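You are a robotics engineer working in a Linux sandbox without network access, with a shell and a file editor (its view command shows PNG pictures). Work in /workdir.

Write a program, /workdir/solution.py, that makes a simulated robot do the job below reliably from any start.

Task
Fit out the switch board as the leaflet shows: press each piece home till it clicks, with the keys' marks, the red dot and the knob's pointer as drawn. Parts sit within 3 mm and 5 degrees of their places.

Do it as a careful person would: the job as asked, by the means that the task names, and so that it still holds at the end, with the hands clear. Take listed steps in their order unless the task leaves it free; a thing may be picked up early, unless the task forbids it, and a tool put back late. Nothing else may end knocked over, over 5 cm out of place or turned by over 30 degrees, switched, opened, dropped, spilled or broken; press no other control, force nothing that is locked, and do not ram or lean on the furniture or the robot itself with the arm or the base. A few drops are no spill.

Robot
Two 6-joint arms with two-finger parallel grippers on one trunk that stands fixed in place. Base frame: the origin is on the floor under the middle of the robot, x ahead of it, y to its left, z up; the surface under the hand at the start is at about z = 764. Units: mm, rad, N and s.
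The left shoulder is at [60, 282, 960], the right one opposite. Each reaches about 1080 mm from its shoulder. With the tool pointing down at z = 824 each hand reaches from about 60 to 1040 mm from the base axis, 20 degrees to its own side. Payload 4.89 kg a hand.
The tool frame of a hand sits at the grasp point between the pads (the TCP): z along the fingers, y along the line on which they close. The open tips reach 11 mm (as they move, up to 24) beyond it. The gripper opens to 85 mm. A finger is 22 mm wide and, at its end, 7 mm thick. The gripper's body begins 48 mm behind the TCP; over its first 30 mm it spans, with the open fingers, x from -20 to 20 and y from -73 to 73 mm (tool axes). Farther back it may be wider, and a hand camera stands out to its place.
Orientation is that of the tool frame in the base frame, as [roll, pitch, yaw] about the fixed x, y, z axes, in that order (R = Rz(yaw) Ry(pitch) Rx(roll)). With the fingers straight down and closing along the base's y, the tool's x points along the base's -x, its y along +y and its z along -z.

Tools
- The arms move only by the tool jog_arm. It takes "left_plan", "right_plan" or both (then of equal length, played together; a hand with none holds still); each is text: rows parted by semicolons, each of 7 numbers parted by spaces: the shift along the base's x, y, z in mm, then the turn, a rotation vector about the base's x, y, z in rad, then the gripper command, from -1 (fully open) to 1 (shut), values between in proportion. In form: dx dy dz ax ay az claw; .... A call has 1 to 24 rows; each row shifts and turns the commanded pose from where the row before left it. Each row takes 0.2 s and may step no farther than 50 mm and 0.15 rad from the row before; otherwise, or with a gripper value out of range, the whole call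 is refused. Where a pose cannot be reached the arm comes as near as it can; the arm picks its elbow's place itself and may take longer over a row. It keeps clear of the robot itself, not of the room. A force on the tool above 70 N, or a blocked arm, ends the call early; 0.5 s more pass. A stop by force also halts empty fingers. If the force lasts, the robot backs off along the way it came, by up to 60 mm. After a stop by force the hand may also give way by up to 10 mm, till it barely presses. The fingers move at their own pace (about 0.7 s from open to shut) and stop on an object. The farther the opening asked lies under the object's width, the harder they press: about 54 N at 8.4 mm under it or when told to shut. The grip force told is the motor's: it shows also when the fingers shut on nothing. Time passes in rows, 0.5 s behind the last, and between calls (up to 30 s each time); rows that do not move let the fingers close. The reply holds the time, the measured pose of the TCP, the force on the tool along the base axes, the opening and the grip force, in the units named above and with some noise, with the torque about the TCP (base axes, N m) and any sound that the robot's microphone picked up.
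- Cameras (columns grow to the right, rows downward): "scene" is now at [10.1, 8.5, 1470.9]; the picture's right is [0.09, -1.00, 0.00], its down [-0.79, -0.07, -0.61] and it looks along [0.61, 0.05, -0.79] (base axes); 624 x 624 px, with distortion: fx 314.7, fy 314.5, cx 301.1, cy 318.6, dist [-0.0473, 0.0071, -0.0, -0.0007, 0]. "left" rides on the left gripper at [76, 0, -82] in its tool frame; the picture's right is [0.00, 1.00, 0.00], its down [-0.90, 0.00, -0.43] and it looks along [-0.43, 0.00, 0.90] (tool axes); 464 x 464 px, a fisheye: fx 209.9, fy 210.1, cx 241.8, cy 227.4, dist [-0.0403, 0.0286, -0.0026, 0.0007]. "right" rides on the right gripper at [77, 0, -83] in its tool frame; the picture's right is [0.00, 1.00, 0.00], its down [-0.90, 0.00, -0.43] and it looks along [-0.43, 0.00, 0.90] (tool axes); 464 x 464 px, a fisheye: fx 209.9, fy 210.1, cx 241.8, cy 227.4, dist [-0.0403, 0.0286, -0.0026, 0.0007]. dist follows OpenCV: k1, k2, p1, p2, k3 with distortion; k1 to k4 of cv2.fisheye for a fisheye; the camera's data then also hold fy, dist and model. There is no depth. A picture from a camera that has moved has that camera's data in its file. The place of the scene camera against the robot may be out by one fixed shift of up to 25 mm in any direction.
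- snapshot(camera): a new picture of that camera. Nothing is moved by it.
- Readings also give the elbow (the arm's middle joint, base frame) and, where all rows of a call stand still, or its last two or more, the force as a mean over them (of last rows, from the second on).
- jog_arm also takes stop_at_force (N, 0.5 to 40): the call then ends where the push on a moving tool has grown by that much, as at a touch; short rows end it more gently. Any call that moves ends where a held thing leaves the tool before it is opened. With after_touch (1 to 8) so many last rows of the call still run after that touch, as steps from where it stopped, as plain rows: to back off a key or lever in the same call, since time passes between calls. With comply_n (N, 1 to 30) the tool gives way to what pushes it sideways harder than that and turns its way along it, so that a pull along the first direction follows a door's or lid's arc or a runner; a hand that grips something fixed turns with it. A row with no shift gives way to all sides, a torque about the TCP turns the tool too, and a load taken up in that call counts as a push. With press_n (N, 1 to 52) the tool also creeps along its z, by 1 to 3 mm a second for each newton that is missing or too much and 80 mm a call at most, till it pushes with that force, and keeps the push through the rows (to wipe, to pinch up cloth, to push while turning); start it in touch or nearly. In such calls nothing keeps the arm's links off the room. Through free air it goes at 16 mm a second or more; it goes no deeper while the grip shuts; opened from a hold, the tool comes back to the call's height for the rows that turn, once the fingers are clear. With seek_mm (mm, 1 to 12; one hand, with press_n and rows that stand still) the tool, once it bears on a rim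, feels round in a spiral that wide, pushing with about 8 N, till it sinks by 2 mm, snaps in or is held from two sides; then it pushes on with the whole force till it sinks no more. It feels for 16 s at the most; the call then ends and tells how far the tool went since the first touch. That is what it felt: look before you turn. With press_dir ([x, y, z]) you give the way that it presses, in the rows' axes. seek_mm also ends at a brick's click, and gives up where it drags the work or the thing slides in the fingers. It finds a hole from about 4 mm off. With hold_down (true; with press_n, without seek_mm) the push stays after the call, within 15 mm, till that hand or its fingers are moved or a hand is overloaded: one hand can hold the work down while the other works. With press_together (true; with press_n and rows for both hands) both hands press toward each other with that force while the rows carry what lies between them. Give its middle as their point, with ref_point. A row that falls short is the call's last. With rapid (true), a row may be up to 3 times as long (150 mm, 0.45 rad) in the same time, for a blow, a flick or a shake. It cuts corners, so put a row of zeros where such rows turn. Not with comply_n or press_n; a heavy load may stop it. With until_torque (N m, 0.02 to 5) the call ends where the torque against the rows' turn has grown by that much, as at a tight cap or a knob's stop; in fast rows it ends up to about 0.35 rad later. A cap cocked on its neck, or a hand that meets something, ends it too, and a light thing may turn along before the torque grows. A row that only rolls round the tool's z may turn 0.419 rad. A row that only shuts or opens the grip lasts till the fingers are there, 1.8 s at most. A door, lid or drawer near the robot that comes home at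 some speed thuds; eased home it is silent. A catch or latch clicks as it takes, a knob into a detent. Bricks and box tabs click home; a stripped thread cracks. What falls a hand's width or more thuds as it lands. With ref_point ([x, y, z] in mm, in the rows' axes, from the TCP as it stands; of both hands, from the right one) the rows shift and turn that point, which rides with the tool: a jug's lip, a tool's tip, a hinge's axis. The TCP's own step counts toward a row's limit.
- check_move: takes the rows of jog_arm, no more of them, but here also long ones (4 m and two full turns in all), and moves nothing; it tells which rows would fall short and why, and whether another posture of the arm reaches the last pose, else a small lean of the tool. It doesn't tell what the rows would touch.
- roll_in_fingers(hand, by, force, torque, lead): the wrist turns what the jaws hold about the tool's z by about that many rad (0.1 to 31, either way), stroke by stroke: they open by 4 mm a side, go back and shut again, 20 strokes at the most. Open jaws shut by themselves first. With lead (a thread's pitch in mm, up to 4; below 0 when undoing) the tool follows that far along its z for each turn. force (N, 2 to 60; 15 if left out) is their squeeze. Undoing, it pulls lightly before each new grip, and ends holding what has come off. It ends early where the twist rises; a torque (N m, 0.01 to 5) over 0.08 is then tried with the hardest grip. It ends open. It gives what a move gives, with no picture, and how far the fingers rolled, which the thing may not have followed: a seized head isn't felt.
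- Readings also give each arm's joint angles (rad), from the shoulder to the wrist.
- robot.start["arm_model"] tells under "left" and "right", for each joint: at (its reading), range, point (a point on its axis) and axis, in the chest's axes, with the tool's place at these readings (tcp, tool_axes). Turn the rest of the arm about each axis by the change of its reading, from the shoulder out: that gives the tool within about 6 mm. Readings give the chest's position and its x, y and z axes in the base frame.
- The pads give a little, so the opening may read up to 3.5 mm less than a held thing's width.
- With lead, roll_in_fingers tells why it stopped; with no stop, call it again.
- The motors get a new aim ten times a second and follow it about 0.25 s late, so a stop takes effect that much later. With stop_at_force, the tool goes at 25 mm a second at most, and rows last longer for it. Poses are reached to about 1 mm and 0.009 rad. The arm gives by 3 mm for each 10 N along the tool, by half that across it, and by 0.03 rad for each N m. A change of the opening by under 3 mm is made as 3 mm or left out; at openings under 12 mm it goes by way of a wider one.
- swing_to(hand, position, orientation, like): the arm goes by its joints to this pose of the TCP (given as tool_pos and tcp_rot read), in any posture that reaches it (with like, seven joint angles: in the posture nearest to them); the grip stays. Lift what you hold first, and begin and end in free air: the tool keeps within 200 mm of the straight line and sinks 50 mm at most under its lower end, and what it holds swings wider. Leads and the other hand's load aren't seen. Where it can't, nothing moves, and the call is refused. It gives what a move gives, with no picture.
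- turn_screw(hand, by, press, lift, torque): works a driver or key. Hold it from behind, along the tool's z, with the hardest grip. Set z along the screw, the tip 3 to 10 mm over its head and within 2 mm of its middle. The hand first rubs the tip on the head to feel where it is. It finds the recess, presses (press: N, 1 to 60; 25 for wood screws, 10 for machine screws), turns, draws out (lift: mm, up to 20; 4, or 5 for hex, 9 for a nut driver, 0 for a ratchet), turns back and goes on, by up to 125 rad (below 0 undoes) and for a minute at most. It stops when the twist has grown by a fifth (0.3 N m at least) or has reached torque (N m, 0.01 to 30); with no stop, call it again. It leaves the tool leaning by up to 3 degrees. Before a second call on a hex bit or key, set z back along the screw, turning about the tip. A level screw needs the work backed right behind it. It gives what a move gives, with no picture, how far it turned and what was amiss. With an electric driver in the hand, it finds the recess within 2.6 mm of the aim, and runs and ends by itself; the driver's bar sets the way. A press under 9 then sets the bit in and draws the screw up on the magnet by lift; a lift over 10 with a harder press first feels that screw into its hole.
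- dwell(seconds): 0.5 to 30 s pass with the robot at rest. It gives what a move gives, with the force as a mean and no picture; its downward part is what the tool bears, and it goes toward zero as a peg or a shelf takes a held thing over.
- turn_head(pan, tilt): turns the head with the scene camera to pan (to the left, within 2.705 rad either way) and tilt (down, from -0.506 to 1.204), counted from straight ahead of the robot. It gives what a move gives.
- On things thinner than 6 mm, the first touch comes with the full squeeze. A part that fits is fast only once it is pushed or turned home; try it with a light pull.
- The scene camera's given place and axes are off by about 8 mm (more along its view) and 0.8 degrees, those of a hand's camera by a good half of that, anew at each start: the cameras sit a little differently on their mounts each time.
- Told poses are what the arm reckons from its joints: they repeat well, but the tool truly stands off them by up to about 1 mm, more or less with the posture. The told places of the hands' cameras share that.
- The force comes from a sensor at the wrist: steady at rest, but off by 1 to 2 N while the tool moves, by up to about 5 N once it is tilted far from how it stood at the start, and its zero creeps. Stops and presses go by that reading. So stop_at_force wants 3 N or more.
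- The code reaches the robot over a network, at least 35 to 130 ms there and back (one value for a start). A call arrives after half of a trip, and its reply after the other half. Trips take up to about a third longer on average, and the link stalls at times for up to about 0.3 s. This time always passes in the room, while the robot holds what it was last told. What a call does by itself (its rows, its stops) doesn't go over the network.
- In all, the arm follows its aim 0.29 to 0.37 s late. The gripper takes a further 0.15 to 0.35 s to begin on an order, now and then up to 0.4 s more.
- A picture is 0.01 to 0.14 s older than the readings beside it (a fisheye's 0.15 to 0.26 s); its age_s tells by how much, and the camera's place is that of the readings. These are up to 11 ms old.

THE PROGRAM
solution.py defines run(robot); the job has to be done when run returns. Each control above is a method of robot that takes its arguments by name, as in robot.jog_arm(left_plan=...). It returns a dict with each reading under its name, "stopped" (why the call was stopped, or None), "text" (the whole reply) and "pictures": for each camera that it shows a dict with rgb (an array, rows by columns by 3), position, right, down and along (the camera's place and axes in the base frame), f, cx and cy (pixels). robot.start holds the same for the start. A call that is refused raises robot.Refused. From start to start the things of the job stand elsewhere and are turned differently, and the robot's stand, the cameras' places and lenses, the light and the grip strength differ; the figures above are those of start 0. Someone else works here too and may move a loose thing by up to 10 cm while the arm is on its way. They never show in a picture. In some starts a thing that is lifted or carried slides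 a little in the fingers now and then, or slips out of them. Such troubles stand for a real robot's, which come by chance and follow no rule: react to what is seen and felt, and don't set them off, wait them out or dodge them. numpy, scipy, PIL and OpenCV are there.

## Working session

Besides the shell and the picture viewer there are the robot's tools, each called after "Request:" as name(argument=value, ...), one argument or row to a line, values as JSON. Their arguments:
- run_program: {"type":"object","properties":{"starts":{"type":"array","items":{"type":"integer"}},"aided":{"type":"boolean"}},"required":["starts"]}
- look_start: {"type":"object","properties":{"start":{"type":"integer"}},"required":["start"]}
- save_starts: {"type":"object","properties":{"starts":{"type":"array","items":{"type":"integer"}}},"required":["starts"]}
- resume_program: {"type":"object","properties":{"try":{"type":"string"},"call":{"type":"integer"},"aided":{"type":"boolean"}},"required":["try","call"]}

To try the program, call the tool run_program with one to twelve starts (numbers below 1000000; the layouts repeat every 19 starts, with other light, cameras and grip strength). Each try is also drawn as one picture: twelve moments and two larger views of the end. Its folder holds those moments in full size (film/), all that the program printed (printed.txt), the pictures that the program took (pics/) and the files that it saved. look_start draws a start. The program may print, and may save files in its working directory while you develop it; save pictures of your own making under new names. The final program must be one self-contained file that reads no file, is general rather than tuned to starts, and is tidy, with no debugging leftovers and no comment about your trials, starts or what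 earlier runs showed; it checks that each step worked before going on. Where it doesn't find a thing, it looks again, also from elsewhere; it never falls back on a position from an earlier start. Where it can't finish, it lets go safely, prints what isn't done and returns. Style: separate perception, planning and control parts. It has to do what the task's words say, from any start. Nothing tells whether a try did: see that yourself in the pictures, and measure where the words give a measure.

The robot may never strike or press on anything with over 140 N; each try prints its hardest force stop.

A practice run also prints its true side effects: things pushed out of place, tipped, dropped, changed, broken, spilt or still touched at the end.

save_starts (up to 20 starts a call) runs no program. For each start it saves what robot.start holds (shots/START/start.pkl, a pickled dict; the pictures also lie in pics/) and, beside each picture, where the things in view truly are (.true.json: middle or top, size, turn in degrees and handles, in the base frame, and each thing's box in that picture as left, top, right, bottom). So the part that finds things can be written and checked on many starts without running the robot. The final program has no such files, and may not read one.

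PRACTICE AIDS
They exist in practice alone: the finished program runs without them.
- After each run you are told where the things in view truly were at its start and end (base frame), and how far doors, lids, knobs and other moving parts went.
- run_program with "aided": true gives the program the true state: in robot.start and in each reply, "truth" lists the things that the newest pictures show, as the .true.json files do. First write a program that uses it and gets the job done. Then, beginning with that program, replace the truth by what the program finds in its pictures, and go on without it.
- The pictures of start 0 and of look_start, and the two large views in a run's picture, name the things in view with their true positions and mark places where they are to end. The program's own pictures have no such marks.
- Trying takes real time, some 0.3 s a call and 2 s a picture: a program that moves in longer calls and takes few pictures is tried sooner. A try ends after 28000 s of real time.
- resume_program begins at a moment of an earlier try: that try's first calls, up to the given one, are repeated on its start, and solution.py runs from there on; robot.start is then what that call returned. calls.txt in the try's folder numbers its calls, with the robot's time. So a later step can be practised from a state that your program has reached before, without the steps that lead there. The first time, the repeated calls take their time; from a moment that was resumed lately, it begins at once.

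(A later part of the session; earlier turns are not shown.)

```bash
cd /workdir; cat src/d_kinematics.py src/e_planning.py; cat hooks.py dev.py
```

```text
# =============================================================================
# Planning
# =============================================================================

DOWN = np.diag([-1.0, 1.0, -1.0])


def signed_angle(a, b, axis):
    a, b = a - axis * (a @ axis), b - axis * (b @ axis)
    return np.arctan2(axis @ cross(a, b), a @ b)


def cross(a, b):
    return np.array([a[1] * b[2] - a[2] * b[1], a[2] * b[0] - a[0] * b[2], a[0] * b[1] - a[1] * b[0]])


class Kinematics:
    """One six-joint arm, kept in the posture family that it starts in."""

    def __init__(self, start, side):
        model = start["arm_model"][side]
        chest = pose(np.array(start["chest axes"]).T, start["chest position"])
        real = [i for i, axis in enumerate(model["axis"]) if np.linalg.norm(axis) > 0.5]
        self.rest = np.array(model["at"])[real]
        self.limits = np.array(model["range"])[real]
        self.points = apply(chest, np.array(model["point"])[real])
        self.axes = unit(np.array(model["axis"])[real] @ chest[:3, :3].T)
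        axes = Rotation.from_matrix(np.array(model["tool_axes"]).T).as_matrix()
        self.tool = chest @ pose(axes, model["tcp"])
        self.hand_length = (self.tool[:3, 3] - self.points[4]) @ self.tool[:3, 2]
        self.wrist = self.tool[:3, 3] - self.hand_length * self.tool[:3, 2]

    def links(self, joints):
        """How each link has moved from rest."""
        moves = [np.eye(4)]
        for point, axis, angle in zip(self.points, self.axes, joints - self.rest):
            rotation = turn(axis * angle)
            moves.append(moves[-1] @ pose(rotation, point - rotation @ point))
        return moves[1:]

    def forward(self, joints):
        return self.links(joints)[-1] @ self.tool

    def joints_for(self, tool, margin=0.15):
        """The joint angles for a tool pose, or None if it is out of easy reach."""
        points, axes, across = self.points, self.axes, self.axes[1]
        wrist = tool[:3, 3] - self.hand_length * tool[:3, 2] - points[0]
        rest = self.wrist - points[0]
        offset, radius = rest @ across, np.hypot(*wrist[:2])
        if radius < abs(offset) + 150:
            return None
        ahead = unit((rest - offset * across) * (1, 1, 0))
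        pan = signed_angle(np.sqrt(radius ** 2 - offset ** 2) * ahead + offset * across, wrist, axes[0])
        back = turn(-pan * axes[0])
        wrist, hand = back @ wrist + points[0], back @ tool[:3, :3]
        if abs(hand[:, 2] @ across) > 0.95:
            return None
        fifth = unit(cross(hand[:, 2], across)) * np.sign(axes[4] @ cross(self.tool[:3, 2], across))
        flat = np.eye(3) - np.outer(across, across)
        goal = flat @ (wrist - fifth * ((self.wrist - points[3]) @ axes[4]) - points[1])
        upper, fore = flat @ (points[2] - points[1]), flat @ (points[3] - points[2])
        bend = (goal @ goal - upper @ upper - fore @ fore) / (2 * np.sqrt((upper @ upper) * (fore @ fore)))
        if not -1 < bend < np.cos(2 * margin):
            return None
        rest_bend = signed_angle(upper, fore, across)
        elbow = np.sign(rest_bend) * np.arccos(bend) - rest_bend
        shoulder = signed_angle(upper + turn(elbow * across) @ fore, goal, across)
        pitch = signed_angle(axes[4], fifth, across)
        hand = turn(-pitch * across) @ hand
        swing = signed_angle(self.tool[:3, 2], hand[:, 2], axes[4])
        roll = signed_angle(self.tool[:3, 0], turn(-swing * axes[4]) @ hand[:, 0], axes[5])
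        joints = self.rest + (pan, shoulder, elbow * np.sign(axes[2] @ across),
                              (pitch - shoulder - elbow) * np.sign(axes[3] @ across), swing, roll)
        middle = self.limits.mean(1)
        joints = middle + wrap(joints - middle)
        if np.any(np.abs(joints - middle) > np.ptp(self.limits, axis=1) / 2 - margin):
            return None
        return joints

    def path(self, start, goal):
        """Tool poses along a straight line, turning the way that the joints allow."""
        first, last = self.joints_for(start, 0.0), self.joints_for(goal, 0.0)
        length = np.linalg.norm(goal[:3, 3] - start[:3, 3])
        if first is None or last is None:
            steps = offset_between(start, goal)
            return [nudged(start, steps * t) for t in np.linspace(0, 1, 41)]
        count = 2 + int(length / 8 + np.abs(last - first).max() / 0.03)
        path = []
        for t in np.linspace(0, 1, count):
            by_joints = self.forward(first + t * (last - first))
            path.append(pose(by_joints[:3, :3], start[:3, 3] + t * (goal[:3, 3] - start[:3, 3])))
        return [start] + path[1:-1] + [goal]


# ----- room ------------------------------------------------------------------

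def clearance(points, bodies, enough=12.0):
    """The least distance from some points to some (shape, pose) pairs, up to a distance that is enough."""
    least = enough
    for shape, where in bodies:
        local = apply(inverse(where), points)
        near = local[((local > shape.corners.min(0) - enough) & (local < shape.corners.max(0) + enough)).all(1)]
        if len(near):
            least = min(least, -shape.depth_inside(near.astype(np.float32)).max())
    return least


def hand_clearance(tool, gap, bodies):
    return clearance(apply(tool, hand_points(whole(gap))), bodies)


def backed(tool, distance):
    """A tool pose drawn back along its fingers."""
    return shifted(tool, -distance * tool[:3, 2])


class Bench:
    """What is known of the board and the parts."""

    def __init__(self, board):
        self.board = board
        self.loose = []
        self.filled = []

    def seat_pose(self, seat):
        return self.board @ pose(None, seat.position)

    @property
    def fitted(self):
        return [Sighting(seat.kind, self.seat_pose(seat)) for seat in self.filled]

    @property
    def wanted(self):
        return [kind for kind in KINDS if any(s.kind is kind and s not in self.filled for s in SEATS)]

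    def screens(self, without=None):
        """What may hide a part from a camera."""
        return [(FIXTURE, self.board)] + [s.body for s in self.fitted + self.loose if s is not without]

    def obstacles(self, without=None):
        return [(SURROUNDINGS, self.board)] + self.screens(without)[1:]

    @property
    def safe_level(self):
        """The height above which a hand and its load move freely."""
        tops = [apply(s.where, s.kind.shape.corners)[:, 2].max() for s in self.fitted + self.loose]
        return max([self.board[2, 3] + 22] + tops) + 18

    def drawn_back(self, tool, load=0.0):
        """A tool pose drawn back till the tips, and a load that hangs so far below them, are at the safe level."""
        lowest = apply(tool, hand_points(30))[:, 2].min() - load
        return backed(tool, max(self.safe_level - lowest, 0) / -tool[2, 2])


# ----- holds -----------------------------------------------------------------

PAD = 11.0    # half the width of a finger
HALF_TURN = pose(turn(np.pi * Z))


@dataclass(eq=False)
class Hold:
    """A way in which the jaws hold a part."""
    kind: Kind
    grip: np.ndarray          # the tool's pose in the part's frame
    width: float
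    firmness: float = 1.0     # 0 to 1
    skew: float = 0.0         # the angle between the pads and the faces that they meet

    @property
    def flipped(self):
        return Hold(self.kind, self.grip @ HALF_TURN, self.width, self.firmness, self.skew)

    @property
    def lean(self):
        """How far the tool leans when the part stands upright."""
        return angle_between(self.grip[:3, 2], -Z)


def span_under_pads(points, sides, tips, margin=0.0):
    """How far points, in the tool's axes, reach toward each pad, for pads at each side shift and tip depth."""
    under = (np.abs(points[:, 0] - sides[:, None]) < PAD + margin) & (points[:, 2] < tips[:, None] + margin)
    return np.where(under, points[:, 1], 99).min(1), np.where(under, points[:, 1], -99).max(1)


def width_in(kind, grip):
    """The opening at which jaws at a pose in a part's frame come to rest on it."""
    points = apply(inverse(grip), kind.shape.skin)
    low, high = span_under_pads(points, np.zeros(1), np.array([finger_reach(30)]), -0.5)
    return max(float(high[0] - low[0]), 0.0)


def holds_along(kind, rotation, sides, skew=0.0, step=1.5):
    """The sound holds for a tool turned by a rotation in the part's frame and shifted sideways by given amounts."""
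    shape = kind.shape
    skin = ((shape.skin - shape.centre) @ rotation).astype(np.float32)
    first, last = skin[:, 2].min(), skin[:, 2].max()
    sides, tips = np.array(list(itertools.product(sides, np.arange(first + 4, min(last + 2, first + 44), step)))).T
    spans, wider = span_under_pads(skin, sides, tips), span_under_pads(skin, sides, tips, 2.0)
    widths = spans[1] - spans[0]
    firmness = 1.0 * ((widths > 8) & (widths < 70) & (wider[1] - spans[1] < 1) & (spans[0] - wider[0] < 1))
    points, normals, areas, owner = shape.surface
    areas = areas * (shape.colours[owner] != MINT)     # a ball turns between flat pads
    points, normals, middles = (points - shape.centre) @ rotation, normals @ rotation, []
    for sign, reach in zip((-1, 1), spans):
        facing = sign * normals[:, 1] > 0.85
        across, out, deep = points[facing].T
        under = (np.abs(across - sides[:, None]) < PAD - 1) & (deep < tips[:, None] - 0.5)
        touch = under * areas[facing] * np.exp(-np.abs(out - reach[:, None]) / (0.5 + 6 * skew)) + 1e-9
        area = touch.sum(1) + 1e-9
        middle = np.array([touch @ across, touch @ deep]) / area
        overlap = tips - middle[1] + 1.7 * np.sqrt(np.maximum(touch @ deep ** 2 / area - middle[1] ** 2, 0))
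        firmness *= np.sqrt(np.sqrt(np.minimum(area / 180, 1)) * np.clip(overlap / 11, 0, 1)
                            * np.clip(1 - 0.03 * np.abs(middle[0] - sides), 0, 1))
        middles.append(middle)
    firmness *= np.clip(1 - 3 * np.linalg.norm(middles[1] - middles[0], axis=0) / np.maximum(widths, 1), 0, 1)
    return [Hold(kind, pose(rotation, shape.centre + rotation @ (sides[i], (spans[0][i] + spans[1][i]) / 2,
                                                                 tips[i] - finger_reach(widths[i]))),
                 float(widths[i]), float(firmness[i]), skew)
            for i in np.argsort(-firmness, kind="stable") if firmness[i] > 0.15]


def tip_corners(hold):
    """The corners of the finger tips in the part's frame."""
    return apply(hold.grip, [(x, y * (hold.width / 2 + 8), finger_reach(hold.width))
                             for x in (-PAD, PAD) for y in (-1, 1)])


def varied(holds, apart, count):
    """The firmest holds that lie apart from each other."""
    chosen = []
    for hold in holds:
        if len(chosen) < count and all(np.linalg.norm(hold.grip[:3, 3] - c.grip[:3, 3]) > apart for c in chosen):
            chosen.append(hold)
    return chosen


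def either_way(holds):
    """Each hold with the camera on the one side and on the other, the firmest first."""
    return [turned for hold in sorted(holds, key=lambda h: -h.firmness) for turned in (hold, hold.flipped)]


def closing_axes(kind):
    return [turn(k * np.pi / 6 * Z) @ X for k in range(6)] if kind.round else [X, Y]


@lru_cache(maxsize=None)
def top_holds(kind):
    """The holds from straight above with which a part can be pressed home."""
    holds = []
    for closing in closing_axes(kind):
        high = [h for h in holds_along(kind, frame(closing, -Z), [0.0], step=0.5) if tip_corners(h)[:, 2].min() > 2.1]
        holds += varied(high, 1.4, 8)
    return either_way(holds)


@lru_cache(maxsize=None)
def side_holds(kind):
    """The holds from a side, through which a part that is held from below can be turned over."""
    holds = []
    for closing in closing_axes(kind)[::3 if kind.round else 1]:
        for sign in (-1, 1):
            holds += varied(holds_along(kind, frame(closing, sign * np.cross(Z, closing)), np.arange(-24, 25, 3.0)), 7, 4)
    return either_way(holds)


# ----- from the table to the seat --------------------------------------------

@dataclass
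class Move:
    """A planned step: the arm, the hold that it takes, its tool's pose, its opening before, and the cost."""
    arm: Kinematics
    hold: Hold
    tool: np.ndarray
    opening: float
    cost: float
    giver_tool: np.ndarray = None


def tightness(room):
    """The cost of having only so much room."""
    return 0.15 * max(0.0, 4.5 - room) ** 1.5


class Planner:
    """Finds the steps that bring a part into one seat."""

    def __init__(self, bench, arms, seat):
        self.bench, self.arms, self.seat = bench, arms, seat
        self.known = {}

    def other(self, arm):
        return self.arms[1] if arm is self.arms[0] else self.arms[0]

    def insertion(self, arm, hold, short=0.0, near=None):
        """The best way to bring a held part home, or to so many mm short of it; turns near a given one are preferred."""
        if near is not None:
            return min(self.insertions(arm, hold, short), default=None,
                       key=lambda move: move.cost + 0.1 * distance_between(move.tool, near)[1])
        if (arm, hold, short) not in self.known:
            self.known[arm, hold, short] = min(self.insertions(arm, hold, short), key=lambda m: m.cost, default=None)
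        return self.known[arm, hold, short]

    def insertions(self, arm, hold, short):
        if hold.lean > 0.45 or hold.skew > 0.06:
            return
        home, turns = self.bench.seat_pose(self.seat), hold.kind.symmetry or 12
        for k in range(turns):
            tool = home @ pose(turn(2 * np.pi * k / turns * Z)) @ hold.grip
            joints = [arm.joints_for(shifted(tool, height * Z)) for height in (0, 75)]
            if all(j is not None for j in joints):
                end, bodies = shifted(tool, short * Z), self.bench.obstacles()
                beside = hand_clearance(shifted(end, 3 * Z), hold.width + 6, bodies[1:])
                if min(beside, hand_clearance(end, hold.width, bodies)) > 0.8:
                    yield Move(arm, hold, tool, hold.width + 6, 2.5 * hold.lean + tightness(beside)
                               + 0.02 * abs(joints[0][5]) - 0.8 * np.log(hold.firmness))

    def meeting(self, giver, held, taken):
        """A pose of the part in front of the board at which one arm has one hold and the other arm the other."""
        taker = self.other(giver)
        first, second = held.grip[:3, 2], taken.grip[:3, 2]
        leftward = (second - first) * (1 if giver is self.arms[0] else -1)
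        upright = frame(leftward, -first - second).T
        spot = apply(self.bench.board, (-240, 0, 0))
        for lift, yaw, pitch in itertools.product((0, 40), (0, 0.35, -0.35), (0, -0.25)):
            rotation = turn(yaw * Z) @ turn(pitch * Y) @ upright
            centre = np.array([spot[0], 0.4 * spot[1], self.bench.safe_level + 10 + lift])
            where = pose(rotation, centre - rotation @ held.kind.shape.centre)
            tools = [(arm, backed(where @ hold.grip, back)) for arm, hold in ((giver, held), (taker, taken))
                     for back in (0, 60)]
            if all(arm.joints_for(tool, 0.25) is not None and tool[2, 2] < -0.42 for arm, tool in tools):
                return where
        return None

    def hand_over(self, giver, held, again=True, preferred=None):
        """The cheapest way for the other arm to take a part so that it can go on to its seat."""
        taker, best = self.other(giver), None
        from_below = held.lean > 2.2
        if from_below and not again:
            return None
        for hold in side_holds(held.kind) if from_below else top_holds(held.kind):
            if not 0.95 < angle_between(held.grip[:3, 2], hold.grip[:3, 2]) < 2.15:
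                continue
            if best is not None and 1 - 0.8 * np.log(hold.firmness) > best.cost:
                break
            room = self.room_between(held, hold)
            if room < 1.8:
                continue
            onward = self.hand_over(taker, hold, False) if from_below else self.insertion(taker, hold)
            where = onward and self.meeting(giver, held, hold)
            if where is not None:
                facing = -hold.grip[:3, 0] @ held.grip[:3, 2]
                cost = 1 + onward.cost + tightness(room) + 0.15 * (1 - facing) - from_below * np.log(hold.firmness)
                if preferred is not None and distance_between(hold.grip, preferred.hold.grip)[1] > 0.1:
                    cost += 0.5
                if best is None or cost < best.cost:
                    best = Move(taker, hold, where @ hold.grip, hold.width + 12, cost, where @ held.grip)
        return best

    @staticmethod
    def room_between(held, taken):
        """How near two hands come as one closes on a part and the other lets go of it."""
        room = 12.0
        for given_gap, taken_gap, back in ((0, 12, 0), (10, 0, 0), (0, 12, 25)):
            giver = [(hand_shape(whole(held.width + given_gap)), held.grip), (WRIST, held.grip)]
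            room = min(room, hand_clearance(backed(taken.grip, back), taken.width + taken_gap, giver))
            if room < 1.8:
                break
        return room

    def tool_turns(self, where, kind):
        """Rotations of the tool with which to reach down for a part, each with its skew."""
        rotation = where[:3, :3]
        closings = [rotation @ axis for axis in closing_axes(kind)]
        if kind.round and abs(rotation[2, 2]) < 0.97:
            closings = [unit(np.cross(Z, rotation[:, 2]))] + (closings if abs(rotation[2, 2]) > 0.7 else [])
        outward = unit((where[:3, 3] - apply(self.bench.board, (-700, 0, 0))) * (1, 1, 0))
        turns = []
        for closing in (c for c in closings if abs(c[2]) < 0.62):
            square = frame(closing, -Z + closing * closing[2])
            approaches = [axis * -np.sign(axis[2]) for axis in rotation.T if abs(axis @ closing) < 0.01]
            approaches += [turn(angle * closing) @ square[:, 2] for angle in (0, 0.25, -0.25, 0.5, -0.5)]
            approaches += [unit(lean * outward - Z) for lean in (0, 0.15, 0.3)]
            for approach in approaches:
                candidate, skew = frame(closing, approach), abs(np.arcsin(approach @ closing))
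                if approach[2] < -0.78 and skew < 0.5 and all(
                        np.linalg.norm(candidate - known) > 0.08 for known, _ in turns):
                    turns.append((candidate, skew))
        return turns

    def pick_holds(self, sighting):
        """Holds on a loose part that keep the tips off what it lies on."""
        where, kind, holds = sighting.where, sighting.kind, []
        under = [(SURROUNDINGS, self.bench.board)]
        for rotation, skew in self.tool_turns(where, kind):
            found = holds_along(kind, where[:3, :3].T @ rotation, np.arange(-27, 28, 1.5), skew)
            if found:
                corners = apply(inverse(under[0][1]) @ where, np.vstack([tip_corners(h) for h in found]))
                free = -SURROUNDINGS.depth_inside(corners).reshape(-1, 4).max(1)
                holds += varied([h for h, room in zip(found, free) if room > 2.5], 3.5, 14)
        if where[2, 2] > 0.75:
            holds += top_holds(kind)[::2]
        return holds

    def pick(self, sighting, preferred=None):
        """The cheapest way to take up a loose part; a preferred move's arm and turn get a discount."""
        options = []
        for hold in self.pick_holds(sighting):
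            for turned, arm in itertools.product((hold, hold.flipped), self.arms):
                tool = sighting.where @ turned.grip
                cost = (0.8 * angle_between(tool[:3, 2], -Z) + 4 * hold.skew - 0.8 * np.log(hold.firmness)
                        + 0.0005 * np.linalg.norm(tool[:3, 3] - arm.points[0]))
                if preferred is not None:
                    cost += 0.25 * (arm is not preferred.arm) + 0.25 * (distance_between(tool, preferred.tool)[1] > 0.5)
                options.append((cost + (1 if hold.lean > 0.45 else 2.5 * hold.lean), Move(arm, turned, tool, 0, cost)))
        best, bodies = None, self.bench.obstacles(sighting)
        for least, move in sorted(options, key=lambda option: option[0]):
            if best is not None and least + 0.05 > best.cost:
                break
            if self.fits_around(move, sighting, bodies) and (best is None or move.cost + 1 * (move.hold.lean > 0.45) < best.cost):
                onward = self.insertion(move.arm, move.hold) or self.hand_over(move.arm, move.hold)
                move.cost += 4.0 if onward is None else onward.cost
                if best is None or move.cost < best.cost:
                    best = move
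        return best

    def fits_around(self, move, sighting, bodies):
        """Whether a pick is in reach and has room; sets its opening and adds the cost of a tight fit."""
        tool, width = move.tool, move.hold.width
        if any(move.arm.joints_for(t) is None for t in (tool, self.bench.drawn_back(shifted(tool, 20 * Z), 30))):
            return False
        if hand_clearance(tool, width, bodies) < 1.5:
            return False
        costs = {}
        for spare in (14, 10, 6):
            room = min(hand_clearance(backed(tool, back), width + spare, bodies + [sighting.body]) for back in (0, 25))
            if room > 1.5:
                costs[spare] = tightness(room) + 0.02 * (14 - spare)
            if room > 3:
                break
        if not costs:
            return False
        spare = min(costs, key=costs.get)
        move.opening = width + spare
        move.cost += costs[spare] + 2.0 * (hand_clearance(tool, move.opening, [(SIDELINES, self.bench.board)]) < 0)
        return True


def resting_place(bench, arm, hold):
    """The tool's pose with which a held part comes to lie on a free bit of the table in front of the board."""
    shape = hold.kind.shape
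    downs = sorted(np.r_[np.eye(3), -np.eye(3)], key=lambda d: -d @ hold.grip[:3, 2])
    down = downs[1] if hold.kind is NIGHT and downs[0][2] < 0 and hold.lean > 0.7 else downs[0]
    flat = levelling(down, -Z)
    flat = turn(signed_angle(flat @ hold.grip[:3, 0], -X, Z) * Z) @ flat
    for y, x, yaw in itertools.product((0, 70, -70, 140, -140), (-235, -290), (0, 1.5, -1.5)):
        rotation = turn(yaw * Z) @ flat
        spot = apply(bench.board, (x, y, TABLE_LEVEL))
        where = pose(rotation, spot - (rotation @ shape.centre) * (1, 1, 0) - (shape.corners @ rotation[2]).min() * Z)
        if all(np.linalg.norm((s.centre - spot)[:2]) > 80 for s in bench.loose) and \
                arm.joints_for(where @ hold.grip) is not None:
            return where @ hold.grip
    return None


def viewpoints(bench, arm, tool, spot):
    """Two reachable tool poses beside a given one, from which the camera sees a spot from different sides."""
    around = [shifted(tool, 55 * turn(k * np.pi / 4 * Z) @ X) for k in range(8)] + [tool]
    eyes = [(t, apply(t, CAMERA_IN_TOOL)) for t in around if arm.joints_for(t) is not None
            and hand_clearance(t, 85, bench.obstacles()) > 10 and apply(inverse(t), spot)[0] > -20]
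    board = inverse(bench.board)
    eyes = [(t, eye) for t, eye in eyes if not BOX.hides(apply(board, [spot]), apply(board, eye))[0]] or eyes
    pairs = list(itertools.combinations(eyes, 2))
    if not pairs:
        return [tool]
    best = max(pairs, key=lambda pair: np.linalg.norm(pair[0][1] - pair[1][1])
               - 0.4 * sum(np.linalg.norm((eye - spot)[:2]) for _, eye in pair))
    return [t for t, _ in best]


def overview(arm, eye, lowest):
    """A reachable tool pose that has the camera look down from a place, or from as near to it as can be."""
    for lean in (0, 0.15, 0.3, 0.45):
        rotation = turn(-lean * Y) @ DOWN
        tool = pose(rotation, eye - 60 * lean * X - rotation @ CAMERA_IN_TOOL)
        tool[2, 3] = max(tool[2, 3], lowest)
        if arm.joints_for(tool) is not None:
            return tool
    return None


# ---- development hooks (not part of the final file) ----
import pickle, time, traceback
np.set_printoptions(suppress=True, precision=1, linewidth=200)
LOG = dict(views=[], calls=[]); OUT = open('trace.txt', 'w'); STATE = {}
def P(*a): print('[%4.0f #%d]' % (STATE['rig'].readings['t'], STATE['n']), *a, file=OUT, flush=True)
def deg(a, b): return np.degrees(offset_between(a, b)[3:])
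def S(s): return 'None' if s is None else f"{s.kind.name} {s.centre} tilt{np.degrees(angle_between(s.where[:3,2],Z)):.0f} yaw{np.degrees(yaw_of(s.where)):.0f} m{s.merit:.0f} f{s.fill:.2f} s{s.support:.2f} l{s.leak:.2f} k{s.marked:.2f}"
def M(m): return 'None' if m is None else f"cost{m.cost:.2f} w{m.hold.width:.0f}/{m.opening:.0f} firm{m.hold.firmness:.2f} skew{m.hold.skew:.2f} lean{m.hold.lean:.2f} toollean{angle_between(m.tool[:3,2],-Z):.2f} at{m.tool[:3,3]}"
def pack(x):
    if isinstance(x, View): return ('view', x.tag)
    if isinstance(x, Kind): return ('kind', x.name)
    if isinstance(x, Shape): return ('shape', next((k.name for k in KINDS if k.shape is x), 'FIXTURE' if x is FIXTURE else 'BOX'))
    if isinstance(x, Sighting): return ('sighting', x.kind.name, x.where.copy())
    if isinstance(x, (list, tuple)): return [pack(y) for y in x]
    return x
def spy(name, show):
    f = globals()[name]
    def g(*a):
        args = pack(a); t = time.process_time(); r = f(*a); LOG['calls'].append((name, STATE['n'], args, pack(r))); P(name, show(r, *a), '(%.1fs)' % (time.process_time() - t)); return r
    globals()[name] = g
spy('find_parts', lambda r, *a: ''.join('\n        ' + S(s) for s in r))
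spy('find_held', lambda r, k, e, tool, v, o: f"{S(r)} views{len(v)} slid {offset_between(e, r.where)[:3] @ tool[:3,:3]} {deg(e, r.where) @ tool[:3,:3]}")
spy('find_seated', lambda r, k, h, *a: S(r) + ('' if r is None else f' off {r.where[:3,3]-h[:3,3]}'))
spy('still_there', lambda r, *a: r)
spy('refine', lambda r, s, *a: S(s))
spy('track_board', lambda r, v, b, o: f'{r[:3,3]} {r[:3,3]-b[:3,3]} {np.degrees(yaw_of(r)):.2f}')
spy('calibrate', lambda r, *a: r and f'{r[0][:3,3]} {r[1][:3,3]} {np.degrees(yaw_of(r[1])):.2f} e{r[2]:.2f}')
def method(cls, name, show):
    f = getattr(cls, name)
    def g(self, *a, **k):
        t = time.process_time(); r = f(self, *a, **k); line = show(self, r, *a, **k)
        if line: P(name, line, '(%.1fs)' % (time.process_time() - t))
        return r
    setattr(cls, name, g)
def called(self, r, *a, **k):
    STATE['n'] += 1; heard = [l for l in self.readings['text'].splitlines() if l.startswith('heard')]
    if heard or (r and 'as was asked' not in r): return f'{heard} {r}'
def shot(self, r, camera): STATE['n'] += 1
def looked(self, r):
    r.tag = len(LOG['views']); LOG['views'].append(dict(call=STATE['n'], side=self.side, mount=self.mount, hands=[(h.gap, h.tool) for h in (self, self.other)], board=STATE['fitter'].bench and STATE['fitter'].bench.board))
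method(Rig, 'call', called); method(Rig, 'picture', shot); method(Hand, 'look', looked)
method(Hand, 'feel', lambda s, r, goal, *a: f'{s.side} touch={r} off {s.tool[:3,3]-goal[:3,3]} F{s.force}')
method(Hand, 'press', lambda s, r, f, **k: f'{f} {k} {s.tool[:3,3]} F{s.force} gap{s.gap}')
method(Hand, 'shut', lambda s, r: f'{s.side} gap {s.gap} F{s.force}')
method(Planner, 'pick', lambda s, r, x, *a: f"{x.kind.name} {x.centre} {r and 'LR'[s.arms.index(r.arm)]} {M(r)}")
method(Fitter, 'line_up', lambda s, r, *a: 'None' if r is None else f'home {r[:3,3]} lean {np.degrees(angle_between(r[:3,2],-Z)):.1f}')
method(Fitter, 'hand_over', lambda s, r, *a: f'to {r.side}')
method(Fitter, 'fit', lambda s, r, seat: f'======== {seat.kind.name} {r}')
_sb = Setback.__init__
def _init(self, m): _sb(self, m); P('SETBACK', m)
Setback.__init__ = _init
_fi = Fitter.__init__
def _finit(self, robot): _fi(self, robot); STATE.update(rig=self.rig, fitter=self, n=0); LOG['start'] = {k: v for k, v in robot.start.items() if k != 'pictures'}
Fitter.__init__ = _finit
_run = run
def run(robot):
    try: _run(robot)
    except Exception: P(traceback.format_exc()); raise
    finally: pickle.dump(LOG, open('log.pkl', 'wb')); P('cpu', time.process_time())
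import os; os.environ['OMP_NUM_THREADS']=os.environ['OPENBLAS_NUM_THREADS']='1'
import glob, json, pickle, time, sys
for f in sorted(glob.glob('/workdir/src/[a-f]*.py')): exec(compile(open(f).read(),f,'exec'))
np.set_printoptions(suppress=True,precision=2,linewidth=200,legacy='1.25')
from camlib import save, grid
RUNS=[19,21,22,23,26,27,30,32,35,36]; KN={k.name:k for k in KINDS}
def crop(view,p,size=75,n=200,draw=()):
    p=np.array(p,float); z=unit(p-view.eye); x=unit(view.pose[:3,0]-z*(z@view.pose[:3,0])); y=np.cross(z,x)
    t=(np.arange(n)+.5)*size/n-size/2
    im=(np.clip(view.sample(view.image,view.project(p+t[None,:,None]*x+t[:,None,None]*y),cv2.INTER_CUBIC),0,1)*255).astype(np.uint8).copy()
    for shape,T in draw:
        P=apply(T,shape.visible_edges(apply(inverse(T),view.eye))[0]); d=P-view.eye; Q=view.eye+d*(np.linalg.norm(p-view.eye)/(d@z))[:,None]-p
        for q in Q: cv2.circle(im,(int(((q@x+size/2)*n/size-.5)*16),int(((q@y+size/2)*n/size-.5)*16)),10,(255,0,255),-1,cv2.LINE_AA,4)
    return im
```

```bash
cd /workdir; wc runs/011_start19/trace.txt; cut -c1-230 runs/011_start19/trace.txt | head -150
```

```text
  631  8822 54185 runs/011_start19/trace.txt
[  25 #15] calibrate [-2.9  3.2 -3.4] [743.1  19.2 811. ] -0.04 e0.15 (0.3s)
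[  61 #41] calibrate [-0.   1.2  3.8] [743.9  19.7 811.8] 0.02 e0.20 (0.3s)
[  75 #54] find_parts 
        two-pin socket [ 877.2 -197.2  788.3] tilt0 yaw-170 m4449 f1.87 s0.70 l0.00 k0.20
        fan regulator [620.4 -52.9 790.7] tilt0 yaw103 m4092 f1.72 s0.70 l0.00 k0.29
        piano switch [818.3 314.3 788.4] tilt0 yaw-0 m2166 f1.63 s0.79 l0.03 k0.24
        piano switch [562.3 300.3 779.6] tilt78 yaw-40 m1999 f1.69 s0.73 l0.03 k0.00
        china fuse [588.   37.9 783.1] tilt90 yaw-171 m1978 f1.91 s0.68 l0.04 k0.00
        piano switch [752.1 158.  782.8] tilt80 yaw-179 m1876 f1.80 s0.73 l0.11 k0.00
        bell push [723.6 259.4 788.3] tilt0 yaw0 m1773 f1.36 s0.68 l0.00 k0.46
        piano switch [ 870.8 -107.8  783.9] tilt86 yaw-156 m1512 f1.40 s0.61 l0.00 k0.01
        night lamp [ 823.3 -225.2  802.4] tilt0 yaw-0 m1310 f1.70 s0.78 l0.01 k0.00
        fan knob [ 691.3 -133.3  779.8] tilt5 yaw-14 m883 f1.32 s0.57 l0.00 k0.36
        pilot lamp [897.7 278.  783.4] tilt89 yaw-50 m778 f1.22 s0.71 l0.02 k0.00 (12.3s)
[  75 #54] pick piano switch [818.3 314.3 788.4] L cost0.99 w44/58 firm0.70 skew0.00 lean0.00 toollean0.00 at[818.3 315.8 811.1] (0.9s)
[  75 #54] pick piano switch [562.3 300.3 779.6] L cost2.04 w44/58 firm0.95 skew0.00 lean1.36 toollean0.20 at[562.9 305.7 794.3] (1.2s)
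[  75 #54] pick piano switch [ 870.8 -107.8  783.9] R cost2.04 w44/58 firm0.98 skew0.00 lean1.50 toollean0.01 at[ 872.6 -111.9  796.2] (1.0s)
[  75 #54] pick piano switch [752.1 158.  782.8] L cost2.06 w44/58 firm0.87 skew0.00 lean1.39 toollean0.00 at[752.2 156.5 799. ] (0.8s)
[ 100 #59] find_parts 
        piano switch [818.8 314.6 788.1] tilt3 yaw-0 m2021 f1.67 s0.68 l0.01 k0.28
        pilot lamp [898.2 278.3 783.7] tilt90 yaw-49 m897 f1.30 s0.76 l0.02 k0.00 (1.0s)
[ 100 #59] pick piano switch [818.8 314.6 788.1] L cost1.05 w44/58 firm0.69 skew0.00 lean0.00 toollean0.06 at[818.8 313.3 810.8] (1.0s)
[ 106 #63] still_there True (0.0s)
[ 106 #63] refine piano switch [818.6 314.4 788. ] tilt0 yaw-0 m2021 f1.67 s0.68 l0.01 k0.28 (0.0s)
[ 112 #65] feel left touch=False off [-0.2  0.2  0.3] F[0.5 0.4 0.7] (0.0s)
[ 114 #66] shut left gap 44.1 F[0.4 0.5 0.6] (0.0s)
[ 117 #69] find_held piano switch [819.4 313.8 876.5] tilt1 yaw0 m1937 f1.33 s0.69 l0.00 k0.38 views1 slid [-0.8  0.5  0.9] [-0.5 -0.8 -0.4] (0.1s)
[ 121 #72] find_held piano switch [780.2 100.4 842.5] tilt0 yaw0 m1690 f1.18 s0.69 l0.01 k0.38 views1 slid [ 0.2  0.1 -0.1] [ 0.  -0.1  0. ] (0.1s)
[ 121 #72] track_board [743.5  19.8 811.4] [ 0.1  0.4 -0. ] -0.00 (0.0s)
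[ 121 #72] line_up home [779.2 100.3 836.3] lean 0.9 (0.2s)
[ 126 #74] feel left touch=True off [ 0.2 -0.4  0.4] F[0.1 0.4 1.2] (0.0s)
[ 127 #75] call ['heard: snap'] None (0.0s)
[ 127 #75] press 22 {'comply_n': 6} [779.5  99.7 835.3] F[-5.5  2.6 20.1] gap44.1 (0.0s)
[ 129 #76] press 2 {} [779.4  99.7 835.3] F[2.  1.3 0.5] gap44.1 (0.0s)
[ 135 #80] find_seated piano switch [779.5  99.7 811.6] tilt0 yaw-0 m1796 f1.57 s0.62 l0.00 k0.33 off [-0.1 -0.1 -0.7] (0.0s)
[ 135 #80] fit ======== piano switch None (6.8s)
[ 135 #80] pick piano switch [562.3 300.3 779.6] L cost2.26 w38/52 firm0.71 skew0.00 lean1.36 toollean0.20 at[549.4 289.6 793.6] (2.6s)
[ 135 #80] pick piano switch [ 870.8 -107.8  783.9] R cost2.74 w44/58 firm0.98 skew0.00 lean1.50 toollean0.01 at[ 872.6 -111.9  796.2] (3.6s)
[ 135 #80] pick piano switch [752.1 158.  782.8] L cost2.43 w38/52 firm0.48 skew0.00 lean1.39 toollean0.00 at[752.  174.5 802.8] (2.0s)
[ 150 #84] find_parts 
        piano switch [562.4 299.9 779.3] tilt80 yaw-40 m1973 f1.82 s0.78 l0.09 k0.00 (0.6s)
[ 150 #84] pick piano switch [562.4 299.9 779.3] L cost2.21 w38/52 firm0.69 skew0.00 lean1.40 toollean0.21 at[549.3 289.5 794.5] (2.2s)
[ 158 #88] still_there True (0.0s)
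[ 158 #88] refine piano switch [562.3 300.  779.7] tilt80 yaw-41 m1973 f1.82 s0.78 l0.09 k0.00 (0.0s)
[ 164 #90] feel left touch=False off [-0.2  0.3 -0.2] F[0.3 1.1 0.1] (0.0s)
[ 166 #91] shut left gap 38.0 F[0.2 1.  0.4] (0.0s)
[ 170 #94] find_held piano switch [546.3 313.3 889.3] tilt80 yaw-41 m1286 f1.37 s0.57 l0.00 k0.00 views1 slid [-0.1 -0.1  0. ] [-0.1  0.2  0.1] (0.1s)
[ 181 #100] find_held piano switch [504.3   8.5 862. ] tilt40 yaw180 m448 f0.47 s0.39 l0.00 k0.39 views2 slid [ 0.3  0.4 -0.5] [-0.1 -0.3  0. ] (0.1s)
[ 186 #102] feel right touch=False off [-0.2 -0.2 -0.4] F[-1.  -2.6 -0.7] (0.0s)
[ 189 #103] shut right gap 44.5 F[-1.  -3.2 -0.8] (0.0s)
[ 192 #107] find_held piano switch [504.6   8.9 862. ] tilt39 yaw-180 m719 f0.75 s0.45 l0.10 k0.38 views2 slid [ 0.2  0.1 -0. ] [ 0.  -0.6 -0.1] (0.1s)
[ 192 #107] hand_over to right (0.8s)
[ 206 #113] find_held piano switch [780.3  63.7 840.9] tilt13 yaw0 m385 f0.93 s0.34 l0.40 k-0.04 views1 slid [-3.7 -0.3  1.2] [ -0.4 -13.8  -0.4] (0.1s)
[ 206 #113] track_board [743.8  19.4 811.4] [ 0.3 -0.3  0. ] 0.08 (0.0s)
[ 206 #113] line_up None (0.3s)
[ 206 #113] SETBACK the other hand cannot take the part
[ 219 #119] feel right touch=True off [-0.4 -0.2 55.6] F[ 0.5  0.2 -0.1] (0.0s)
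[ 230 #128] find_parts 
        piano switch [502.   19.1 780.8] tilt0 yaw-94 m1608 f1.35 s0.56 l0.00 k0.44 (0.9s)
[ 230 #128] pick piano switch [502.   19.1 780.8] L cost1.12 w44/58 firm0.61 skew0.00 lean0.00 toollean0.00 at[502.   19.1 804. ] (1.8s)
[ 230 #128] pick piano switch [ 870.8 -107.8  783.9] R cost2.74 w44/58 firm0.98 skew0.00 lean1.50 toollean0.01 at[ 872.6 -111.9  796.2] (3.5s)
[ 230 #128] pick piano switch [752.1 158.  782.8] L cost2.43 w38/52 firm0.48 skew0.00 lean1.39 toollean0.00 at[752.  174.5 802.8] (1.9s)
[ 251 #134] find_parts 
        china fuse [587.8  37.  782.5] tilt90 yaw-171 m1823 f1.81 s0.80 l0.14 k0.00
        piano switch [500.9  18.8 779.4] tilt0 yaw-96 m1552 f1.37 s0.65 l0.13 k0.44 (2.0s)
[ 251 #134] pick piano switch [500.9  18.8 779.4] L cost0.91 w44/58 firm0.70 skew0.00 lean0.00 toollean0.00 at[502.4  18.7 802.1] (1.3s)
[ 259 #138] still_there False (0.0s)
[ 259 #138] SETBACK the piano switch has moved
[ 262 #140] pick piano switch [500.9  18.8 779.4] L cost0.91 w44/58 firm0.70 skew0.00 lean0.00 toollean0.00 at[502.4  18.7 802.1] (1.5s)
[ 262 #140] pick piano switch [ 870.8 -107.8  783.9] R cost2.74 w44/58 firm0.98 skew0.00 lean1.50 toollean0.01 at[ 872.6 -111.9  796.2] (3.5s)
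[ 262 #140] pick piano switch [752.1 158.  782.8] L cost2.43 w38/52 firm0.48 skew0.00 lean1.39 toollean0.00 at[752.  174.5 802.8] (2.0s)
[ 272 #144] find_parts 
        china fuse [587.9  37.1 782. ] tilt90 yaw-171 m2305 f1.91 s0.84 l0.01 k0.00
        piano switch [501.6  18.1 780.9] tilt0 yaw-95 m1588 f1.38 s0.60 l0.06 k0.44 (0.9s)
[ 272 #144] pick piano switch [501.6  18.1 780.9] L cost1.12 w44/58 firm0.61 skew0.00 lean0.00 toollean0.00 at[501.6  18.1 804.1] (1.7s)
[ 280 #148] still_there False (0.0s)
[ 280 #148] SETBACK the piano switch has moved
[ 283 #150] pick piano switch [501.6  18.1 780.9] L cost1.12 w44/58 firm0.61 skew0.00 lean0.00 toollean0.00 at[501.6  18.1 804.1] (2.1s)
[ 283 #150] pick piano switch [ 870.8 -107.8  783.9] R cost2.74 w44/58 firm0.98 skew0.00 lean1.50 toollean0.01 at[ 872.6 -111.9  796.2] (3.7s)
[ 283 #150] pick piano switch [752.1 158.  782.8] L cost2.43 w38/52 firm0.48 skew0.00 lean1.39 toollean0.00 at[752.  174.5 802.8] (2.0s)
[ 294 #154] find_parts 
        china fuse [588.1  37.3 782. ] tilt90 yaw-171 m2015 f1.80 s0.85 l0.09 k0.00
        piano switch [501.   19.1 779.1] tilt0 yaw-96 m1507 f1.32 s0.63 l0.11 k0.44 (1.9s)
[ 294 #154] pick piano switch [501.   19.1 779.1] L cost0.91 w44/58 firm0.70 skew0.00 lean0.00 toollean0.00 at[502.5  19.  801.8] (1.4s)
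[ 302 #158] still_there False (0.0s)
[ 302 #158] SETBACK the piano switch has moved
[ 305 #160] pick piano switch [501.   19.1 779.1] L cost0.91 w44/58 firm0.70 skew0.00 lean0.00 toollean0.00 at[502.5  19.  801.8] (1.5s)
[ 305 #160] pick piano switch [ 870.8 -107.8  783.9] R cost2.74 w44/58 firm0.98 skew0.00 lean1.50 toollean0.01 at[ 872.6 -111.9  796.2] (3.4s)
[ 305 #160] pick piano switch [752.1 158.  782.8] L cost2.43 w38/52 firm0.48 skew0.00 lean1.39 toollean0.00 at[752.  174.5 802.8] (1.9s)
[ 316 #164] find_parts 
        china fuse [588.   37.1 782.1] tilt90 yaw-171 m2210 f1.90 s0.85 l0.04 k0.00
        piano switch [501.2  18.9 779.6] tilt0 yaw-95 m1791 f1.47 s0.66 l0.07 k0.44 (1.4s)
[ 316 #164] pick piano switch [501.2  18.9 779.6] L cost0.91 w44/58 firm0.70 skew0.00 lean0.00 toollean0.00 at[502.7  18.8 802.4] (1.4s)
[ 323 #168] still_there False (0.0s)
[ 323 #168] SETBACK the piano switch has moved
[ 326 #170] pick piano switch [501.2  18.9 779.6] L cost0.91 w44/58 firm0.70 skew0.00 lean0.00 toollean0.00 at[502.7  18.8 802.4] (1.7s)
[ 326 #170] pick piano switch [ 870.8 -107.8  783.9] R cost2.74 w44/58 firm0.98 skew0.00 lean1.50 toollean0.01 at[ 872.6 -111.9  796.2] (3.7s)
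[ 326 #170] pick piano switch [752.1 158.  782.8] L cost2.43 w38/52 firm0.48 skew0.00 lean1.39 toollean0.00 at[752.  174.5 802.8] (2.0s)
[ 337 #174] find_parts 
        china fuse [588.   37.  781.9] tilt90 yaw-171 m2286 f1.93 s0.82 l0.01 k0.00
        piano switch [501.4  18.4 780. ] tilt0 yaw-95 m1844 f1.42 s0.68 l0.04 k0.44 (1.4s)
[ 337 #174] pick piano switch [501.4  18.4 780. ] L cost0.91 w44/58 firm0.70 skew0.00 lean0.00 toollean0.00 at[502.9  18.3 802.7] (1.4s)
[ 344 #178] still_there False (0.0s)
[ 344 #178] SETBACK the piano switch has moved
[ 348 #180] pick piano switch [501.4  18.4 780. ] L cost0.91 w44/58 firm0.70 skew0.00 lean0.00 toollean0.00 at[502.9  18.3 802.7] (1.7s)
[ 348 #180] pick piano switch [ 870.8 -107.8  783.9] R cost2.74 w44/58 firm0.98 skew0.00 lean1.50 toollean0.01 at[ 872.6 -111.9  796.2] (3.8s)
[ 348 #180] pick piano switch [752.1 158.  782.8] L cost2.43 w38/52 firm0.48 skew0.00 lean1.39 toollean0.00 at[752.  174.5 802.8] (2.1s)
[ 359 #184] find_parts 
        china fuse [588.   37.3 781.8] tilt90 yaw-171 m2114 f1.86 s0.85 l0.08 k0.00
        piano switch [500.9  18.9 779.1] tilt0 yaw-95 m1604 f1.43 s0.66 l0.16 k0.44 (1.5s)
[ 359 #184] pick piano switch [500.9  18.9 779.1] L cost0.91 w44/58 firm0.70 skew0.00 lean0.00 toollean0.00 at[502.4  18.8 801.8] (1.5s)
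[ 366 #188] still_there False (0.0s)
[ 366 #188] SETBACK the piano switch has moved
[ 370 #190] pick piano switch [500.9  18.9 779.1] L cost0.91 w44/58 firm0.70 skew0.00 lean0.00 toollean0.00 at[502.4  18.8 801.8] (1.7s)
[ 370 #190] pick piano switch [ 870.8 -107.8  783.9] R cost2.74 w44/58 firm0.98 skew0.00 lean1.50 toollean0.01 at[ 872.6 -111.9  796.2] (4.0s)
[ 370 #190] pick piano switch [752.1 158.  782.8] L cost2.43 w38/52 firm0.48 skew0.00 lean1.39 toollean0.00 at[752.  174.5 802.8] (2.2s)
[ 381 #194] find_parts  (2.0s)
[ 381 #194] find_parts 
        fan regulator [620.2 -53.9 790. ] tilt0 yaw103 m4660 f1.70 s0.82 l0.00 k0.44
        china fuse [588.   37.  782.6] tilt90 yaw-171 m1741 f1.74 s0.83 l0.16 k0.00 (5.5s)
[ 381 #194] SETBACK the piano switch is not where it was
[ 381 #194] fit ======== piano switch the piano switch is not where it was (93.1s)
[ 381 #194] pick piano switch [ 870.8 -107.8  783.9] R cost2.03 w44/58 firm0.98 skew0.00 lean1.50 toollean0.01 at[ 872.6 -111.9  796.2] (0.9s)
[ 381 #194] pick piano switch [752.1 158.  782.8] L cost2.06 w44/58 firm0.87 skew0.00 lean1.39 toollean0.00 at[752.2 156.5 799. ] (0.8s)
[ 403 #200] find_parts 
        two-pin socket [ 877.7 -197.9  789.3] tilt0 yaw-170 m5351 f1.90 s0.83 l0.00 k0.39
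        piano switch [ 871.1 -108.5  784.6] tilt90 yaw-155 m1823 f1.62 s0.63 l0.00 k0.05 (0.8s)
[ 403 #200] pick piano switch [ 871.1 -108.5  784.6] R cost2.01 w44/58 firm1.00 skew0.00 lean1.57 toollean0.00 at[ 873.  -112.6  796.4] (0.5s)
[ 409 #204] still_there True (0.0s)
[ 409 #204] refine piano switch [ 871.1 -108.4  784.1] tilt90 yaw-155 m1823 f1.62 s0.63 l0.00 k0.05 (0.0s)
[ 414 #206] feel right touch=False off [ 0.6 -0.2 -0.2] F[0.3 0.2 0.1] (0.0s)
[ 417 #207] shut right gap 44.1 F[ 0.4  0.1 -0.2] (0.0s)
[ 420 #210] find_held piano switch [ 870.7 -108.2  887.5] tilt90 yaw-155 m1718 f1.30 s0.59 l0.00 k0.35 views1 slid [-0.1  0.2  0.1] [-0.   0.5  0.1] (0.1s)
[ 434 #217] find_held piano switch [504.3   8.1 862. ] tilt42 yaw-0 m553 f0.53 s0.50 l0.01 k0.43 views2 slid [0.9 0.2 0.2] [0.2 2.3 0.2] (0.1s)
[ 441 #219] feel left touch=False off [0.5 0.2 0.6] F[-0.8  1.8  0.5] (0.0s)
[ 442 #220] shut left gap 23.9 F[-0.1  3.6  0.3] (0.0s)
[ 446 #224] find_held piano switch [503.5   7.2 861.1] tilt40 yaw2 m300 f0.44 s0.48 l0.08 k0.27 views2 slid [0.7 0.4 1.2] [-2.  -1.9 -1.1] (0.1s)
[ 446 #224] hand_over to left (0.8s)
[ 455 #229] find_held piano switch [780.2  20.1 841.6] tilt0 yaw0 m510 f0.51 s0.59 l0.06 k0.39 views1 slid [0.5 0.3 0.2] [0.  0.2 0.1] (0.1s)
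[ 455 #229] track_board [743.3  19.5 811.4] [-0.5  0.  -0. ] 0.03 (0.0s)
[ 455 #229] line_up home [781.9  19.7 839.5] lean 2.9 (0.3s)
[ 459 #231] feel left touch=True off [ 0.2  0.4 14.2] F[ 0.   0.9 -0.5] (0.0s)
[ 461 #232] press 20 {'comply_n': 3} [781.9  19.3 840.5] F[-0.7  0.5 11.2] gap23.9 (0.0s)
[ 463 #233] press 22 {'comply_n': 6} [782.   19.2 840.4] F[-4.7  2.2 21.8] gap23.9 (0.0s)
[ 464 #234] call ['heard: snap'] None (0.0s)
[ 464 #234] press 32 {'comply_n': 6} [781.9  18.7 839. ] F[-3.5  0.6 30.8] gap23.9 (0.0s)
[ 466 #235] press 2 {} [781.6  18.8 839. ] F[ 2.7 -1.9  1.5] gap23.9 (0.0s)
[ 472 #239] find_seated piano switch [779.4  18.6 811.1] tilt1 yaw-0 m1563 f1.52 s0.61 l0.05 k0.39 off [ 0.1 -0.9 -1.2] (0.0s)
[ 472 #239] fit ======== piano switch None (4.9s)
[ 472 #239] pick piano switch [752.1 158.  782.8] L cost2.43 w38/52 firm0.48 skew0.00 lean1.39 toollean0.00 at[752.  174.5 802.8] (2.1s)
```

```bash
cd /workdir; ls runs/011_start19 | head; ls runs/011_start19/pics | head -8; cat runs/011_start19/pics/$(ls runs/011_start19/pics | grep json | sed -n 5p); echo; sed -n 1,12p runs/011_start19/calls.txt | cut -c1-160; grep -n "def save" -A14 camlib.py
```

```text
calls.txt
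film
film.png
log.pkl
pics
printed.txt
solution.py
trace.txt
000_left.json
000_left.png
000_right.json
000_right.png
000_scene.json
000_scene.png
003_scene.json
003_scene.png
{"position": [696.7, 15.8, 1052.8], "right": [0.0018, 1.0, 0.0001], "down": [0.9029, -0.0017, 0.4299], "along": [0.4299, -0.0006, -0.9029], "f": 209.9, "cx": 241.8, "cy": 227.4, "fy": 210.1, "dist": [-0.0403, 0.0286, -0.0026, 0.0007], "model": "fisheye", "age_s": 0.199}
1 2.3 s jog_arm
2 4.9 s jog_arm
3 5.0 s snapshot
4 9.0 s jog_arm
5 9.1 s snapshot
6 10.7 s jog_arm
7 10.7 s snapshot
8 14.1 s jog_arm
9 14.2 s snapshot
10 19.1 s jog_arm
11 19.2 s snapshot
12 22.4 s jog_arm
22:def save(fn,im): cv2.imwrite(fn,np.ascontiguousarray(im[...,::-1]))
23-def grid(ims,n):
24-    ims=list(ims)
25-    while len(ims)%n: ims.append(np.zeros_like(ims[0]))
26-    return np.vstack([np.hstack(ims[i:i+n]) for i in range(0,len(ims),n)])
```

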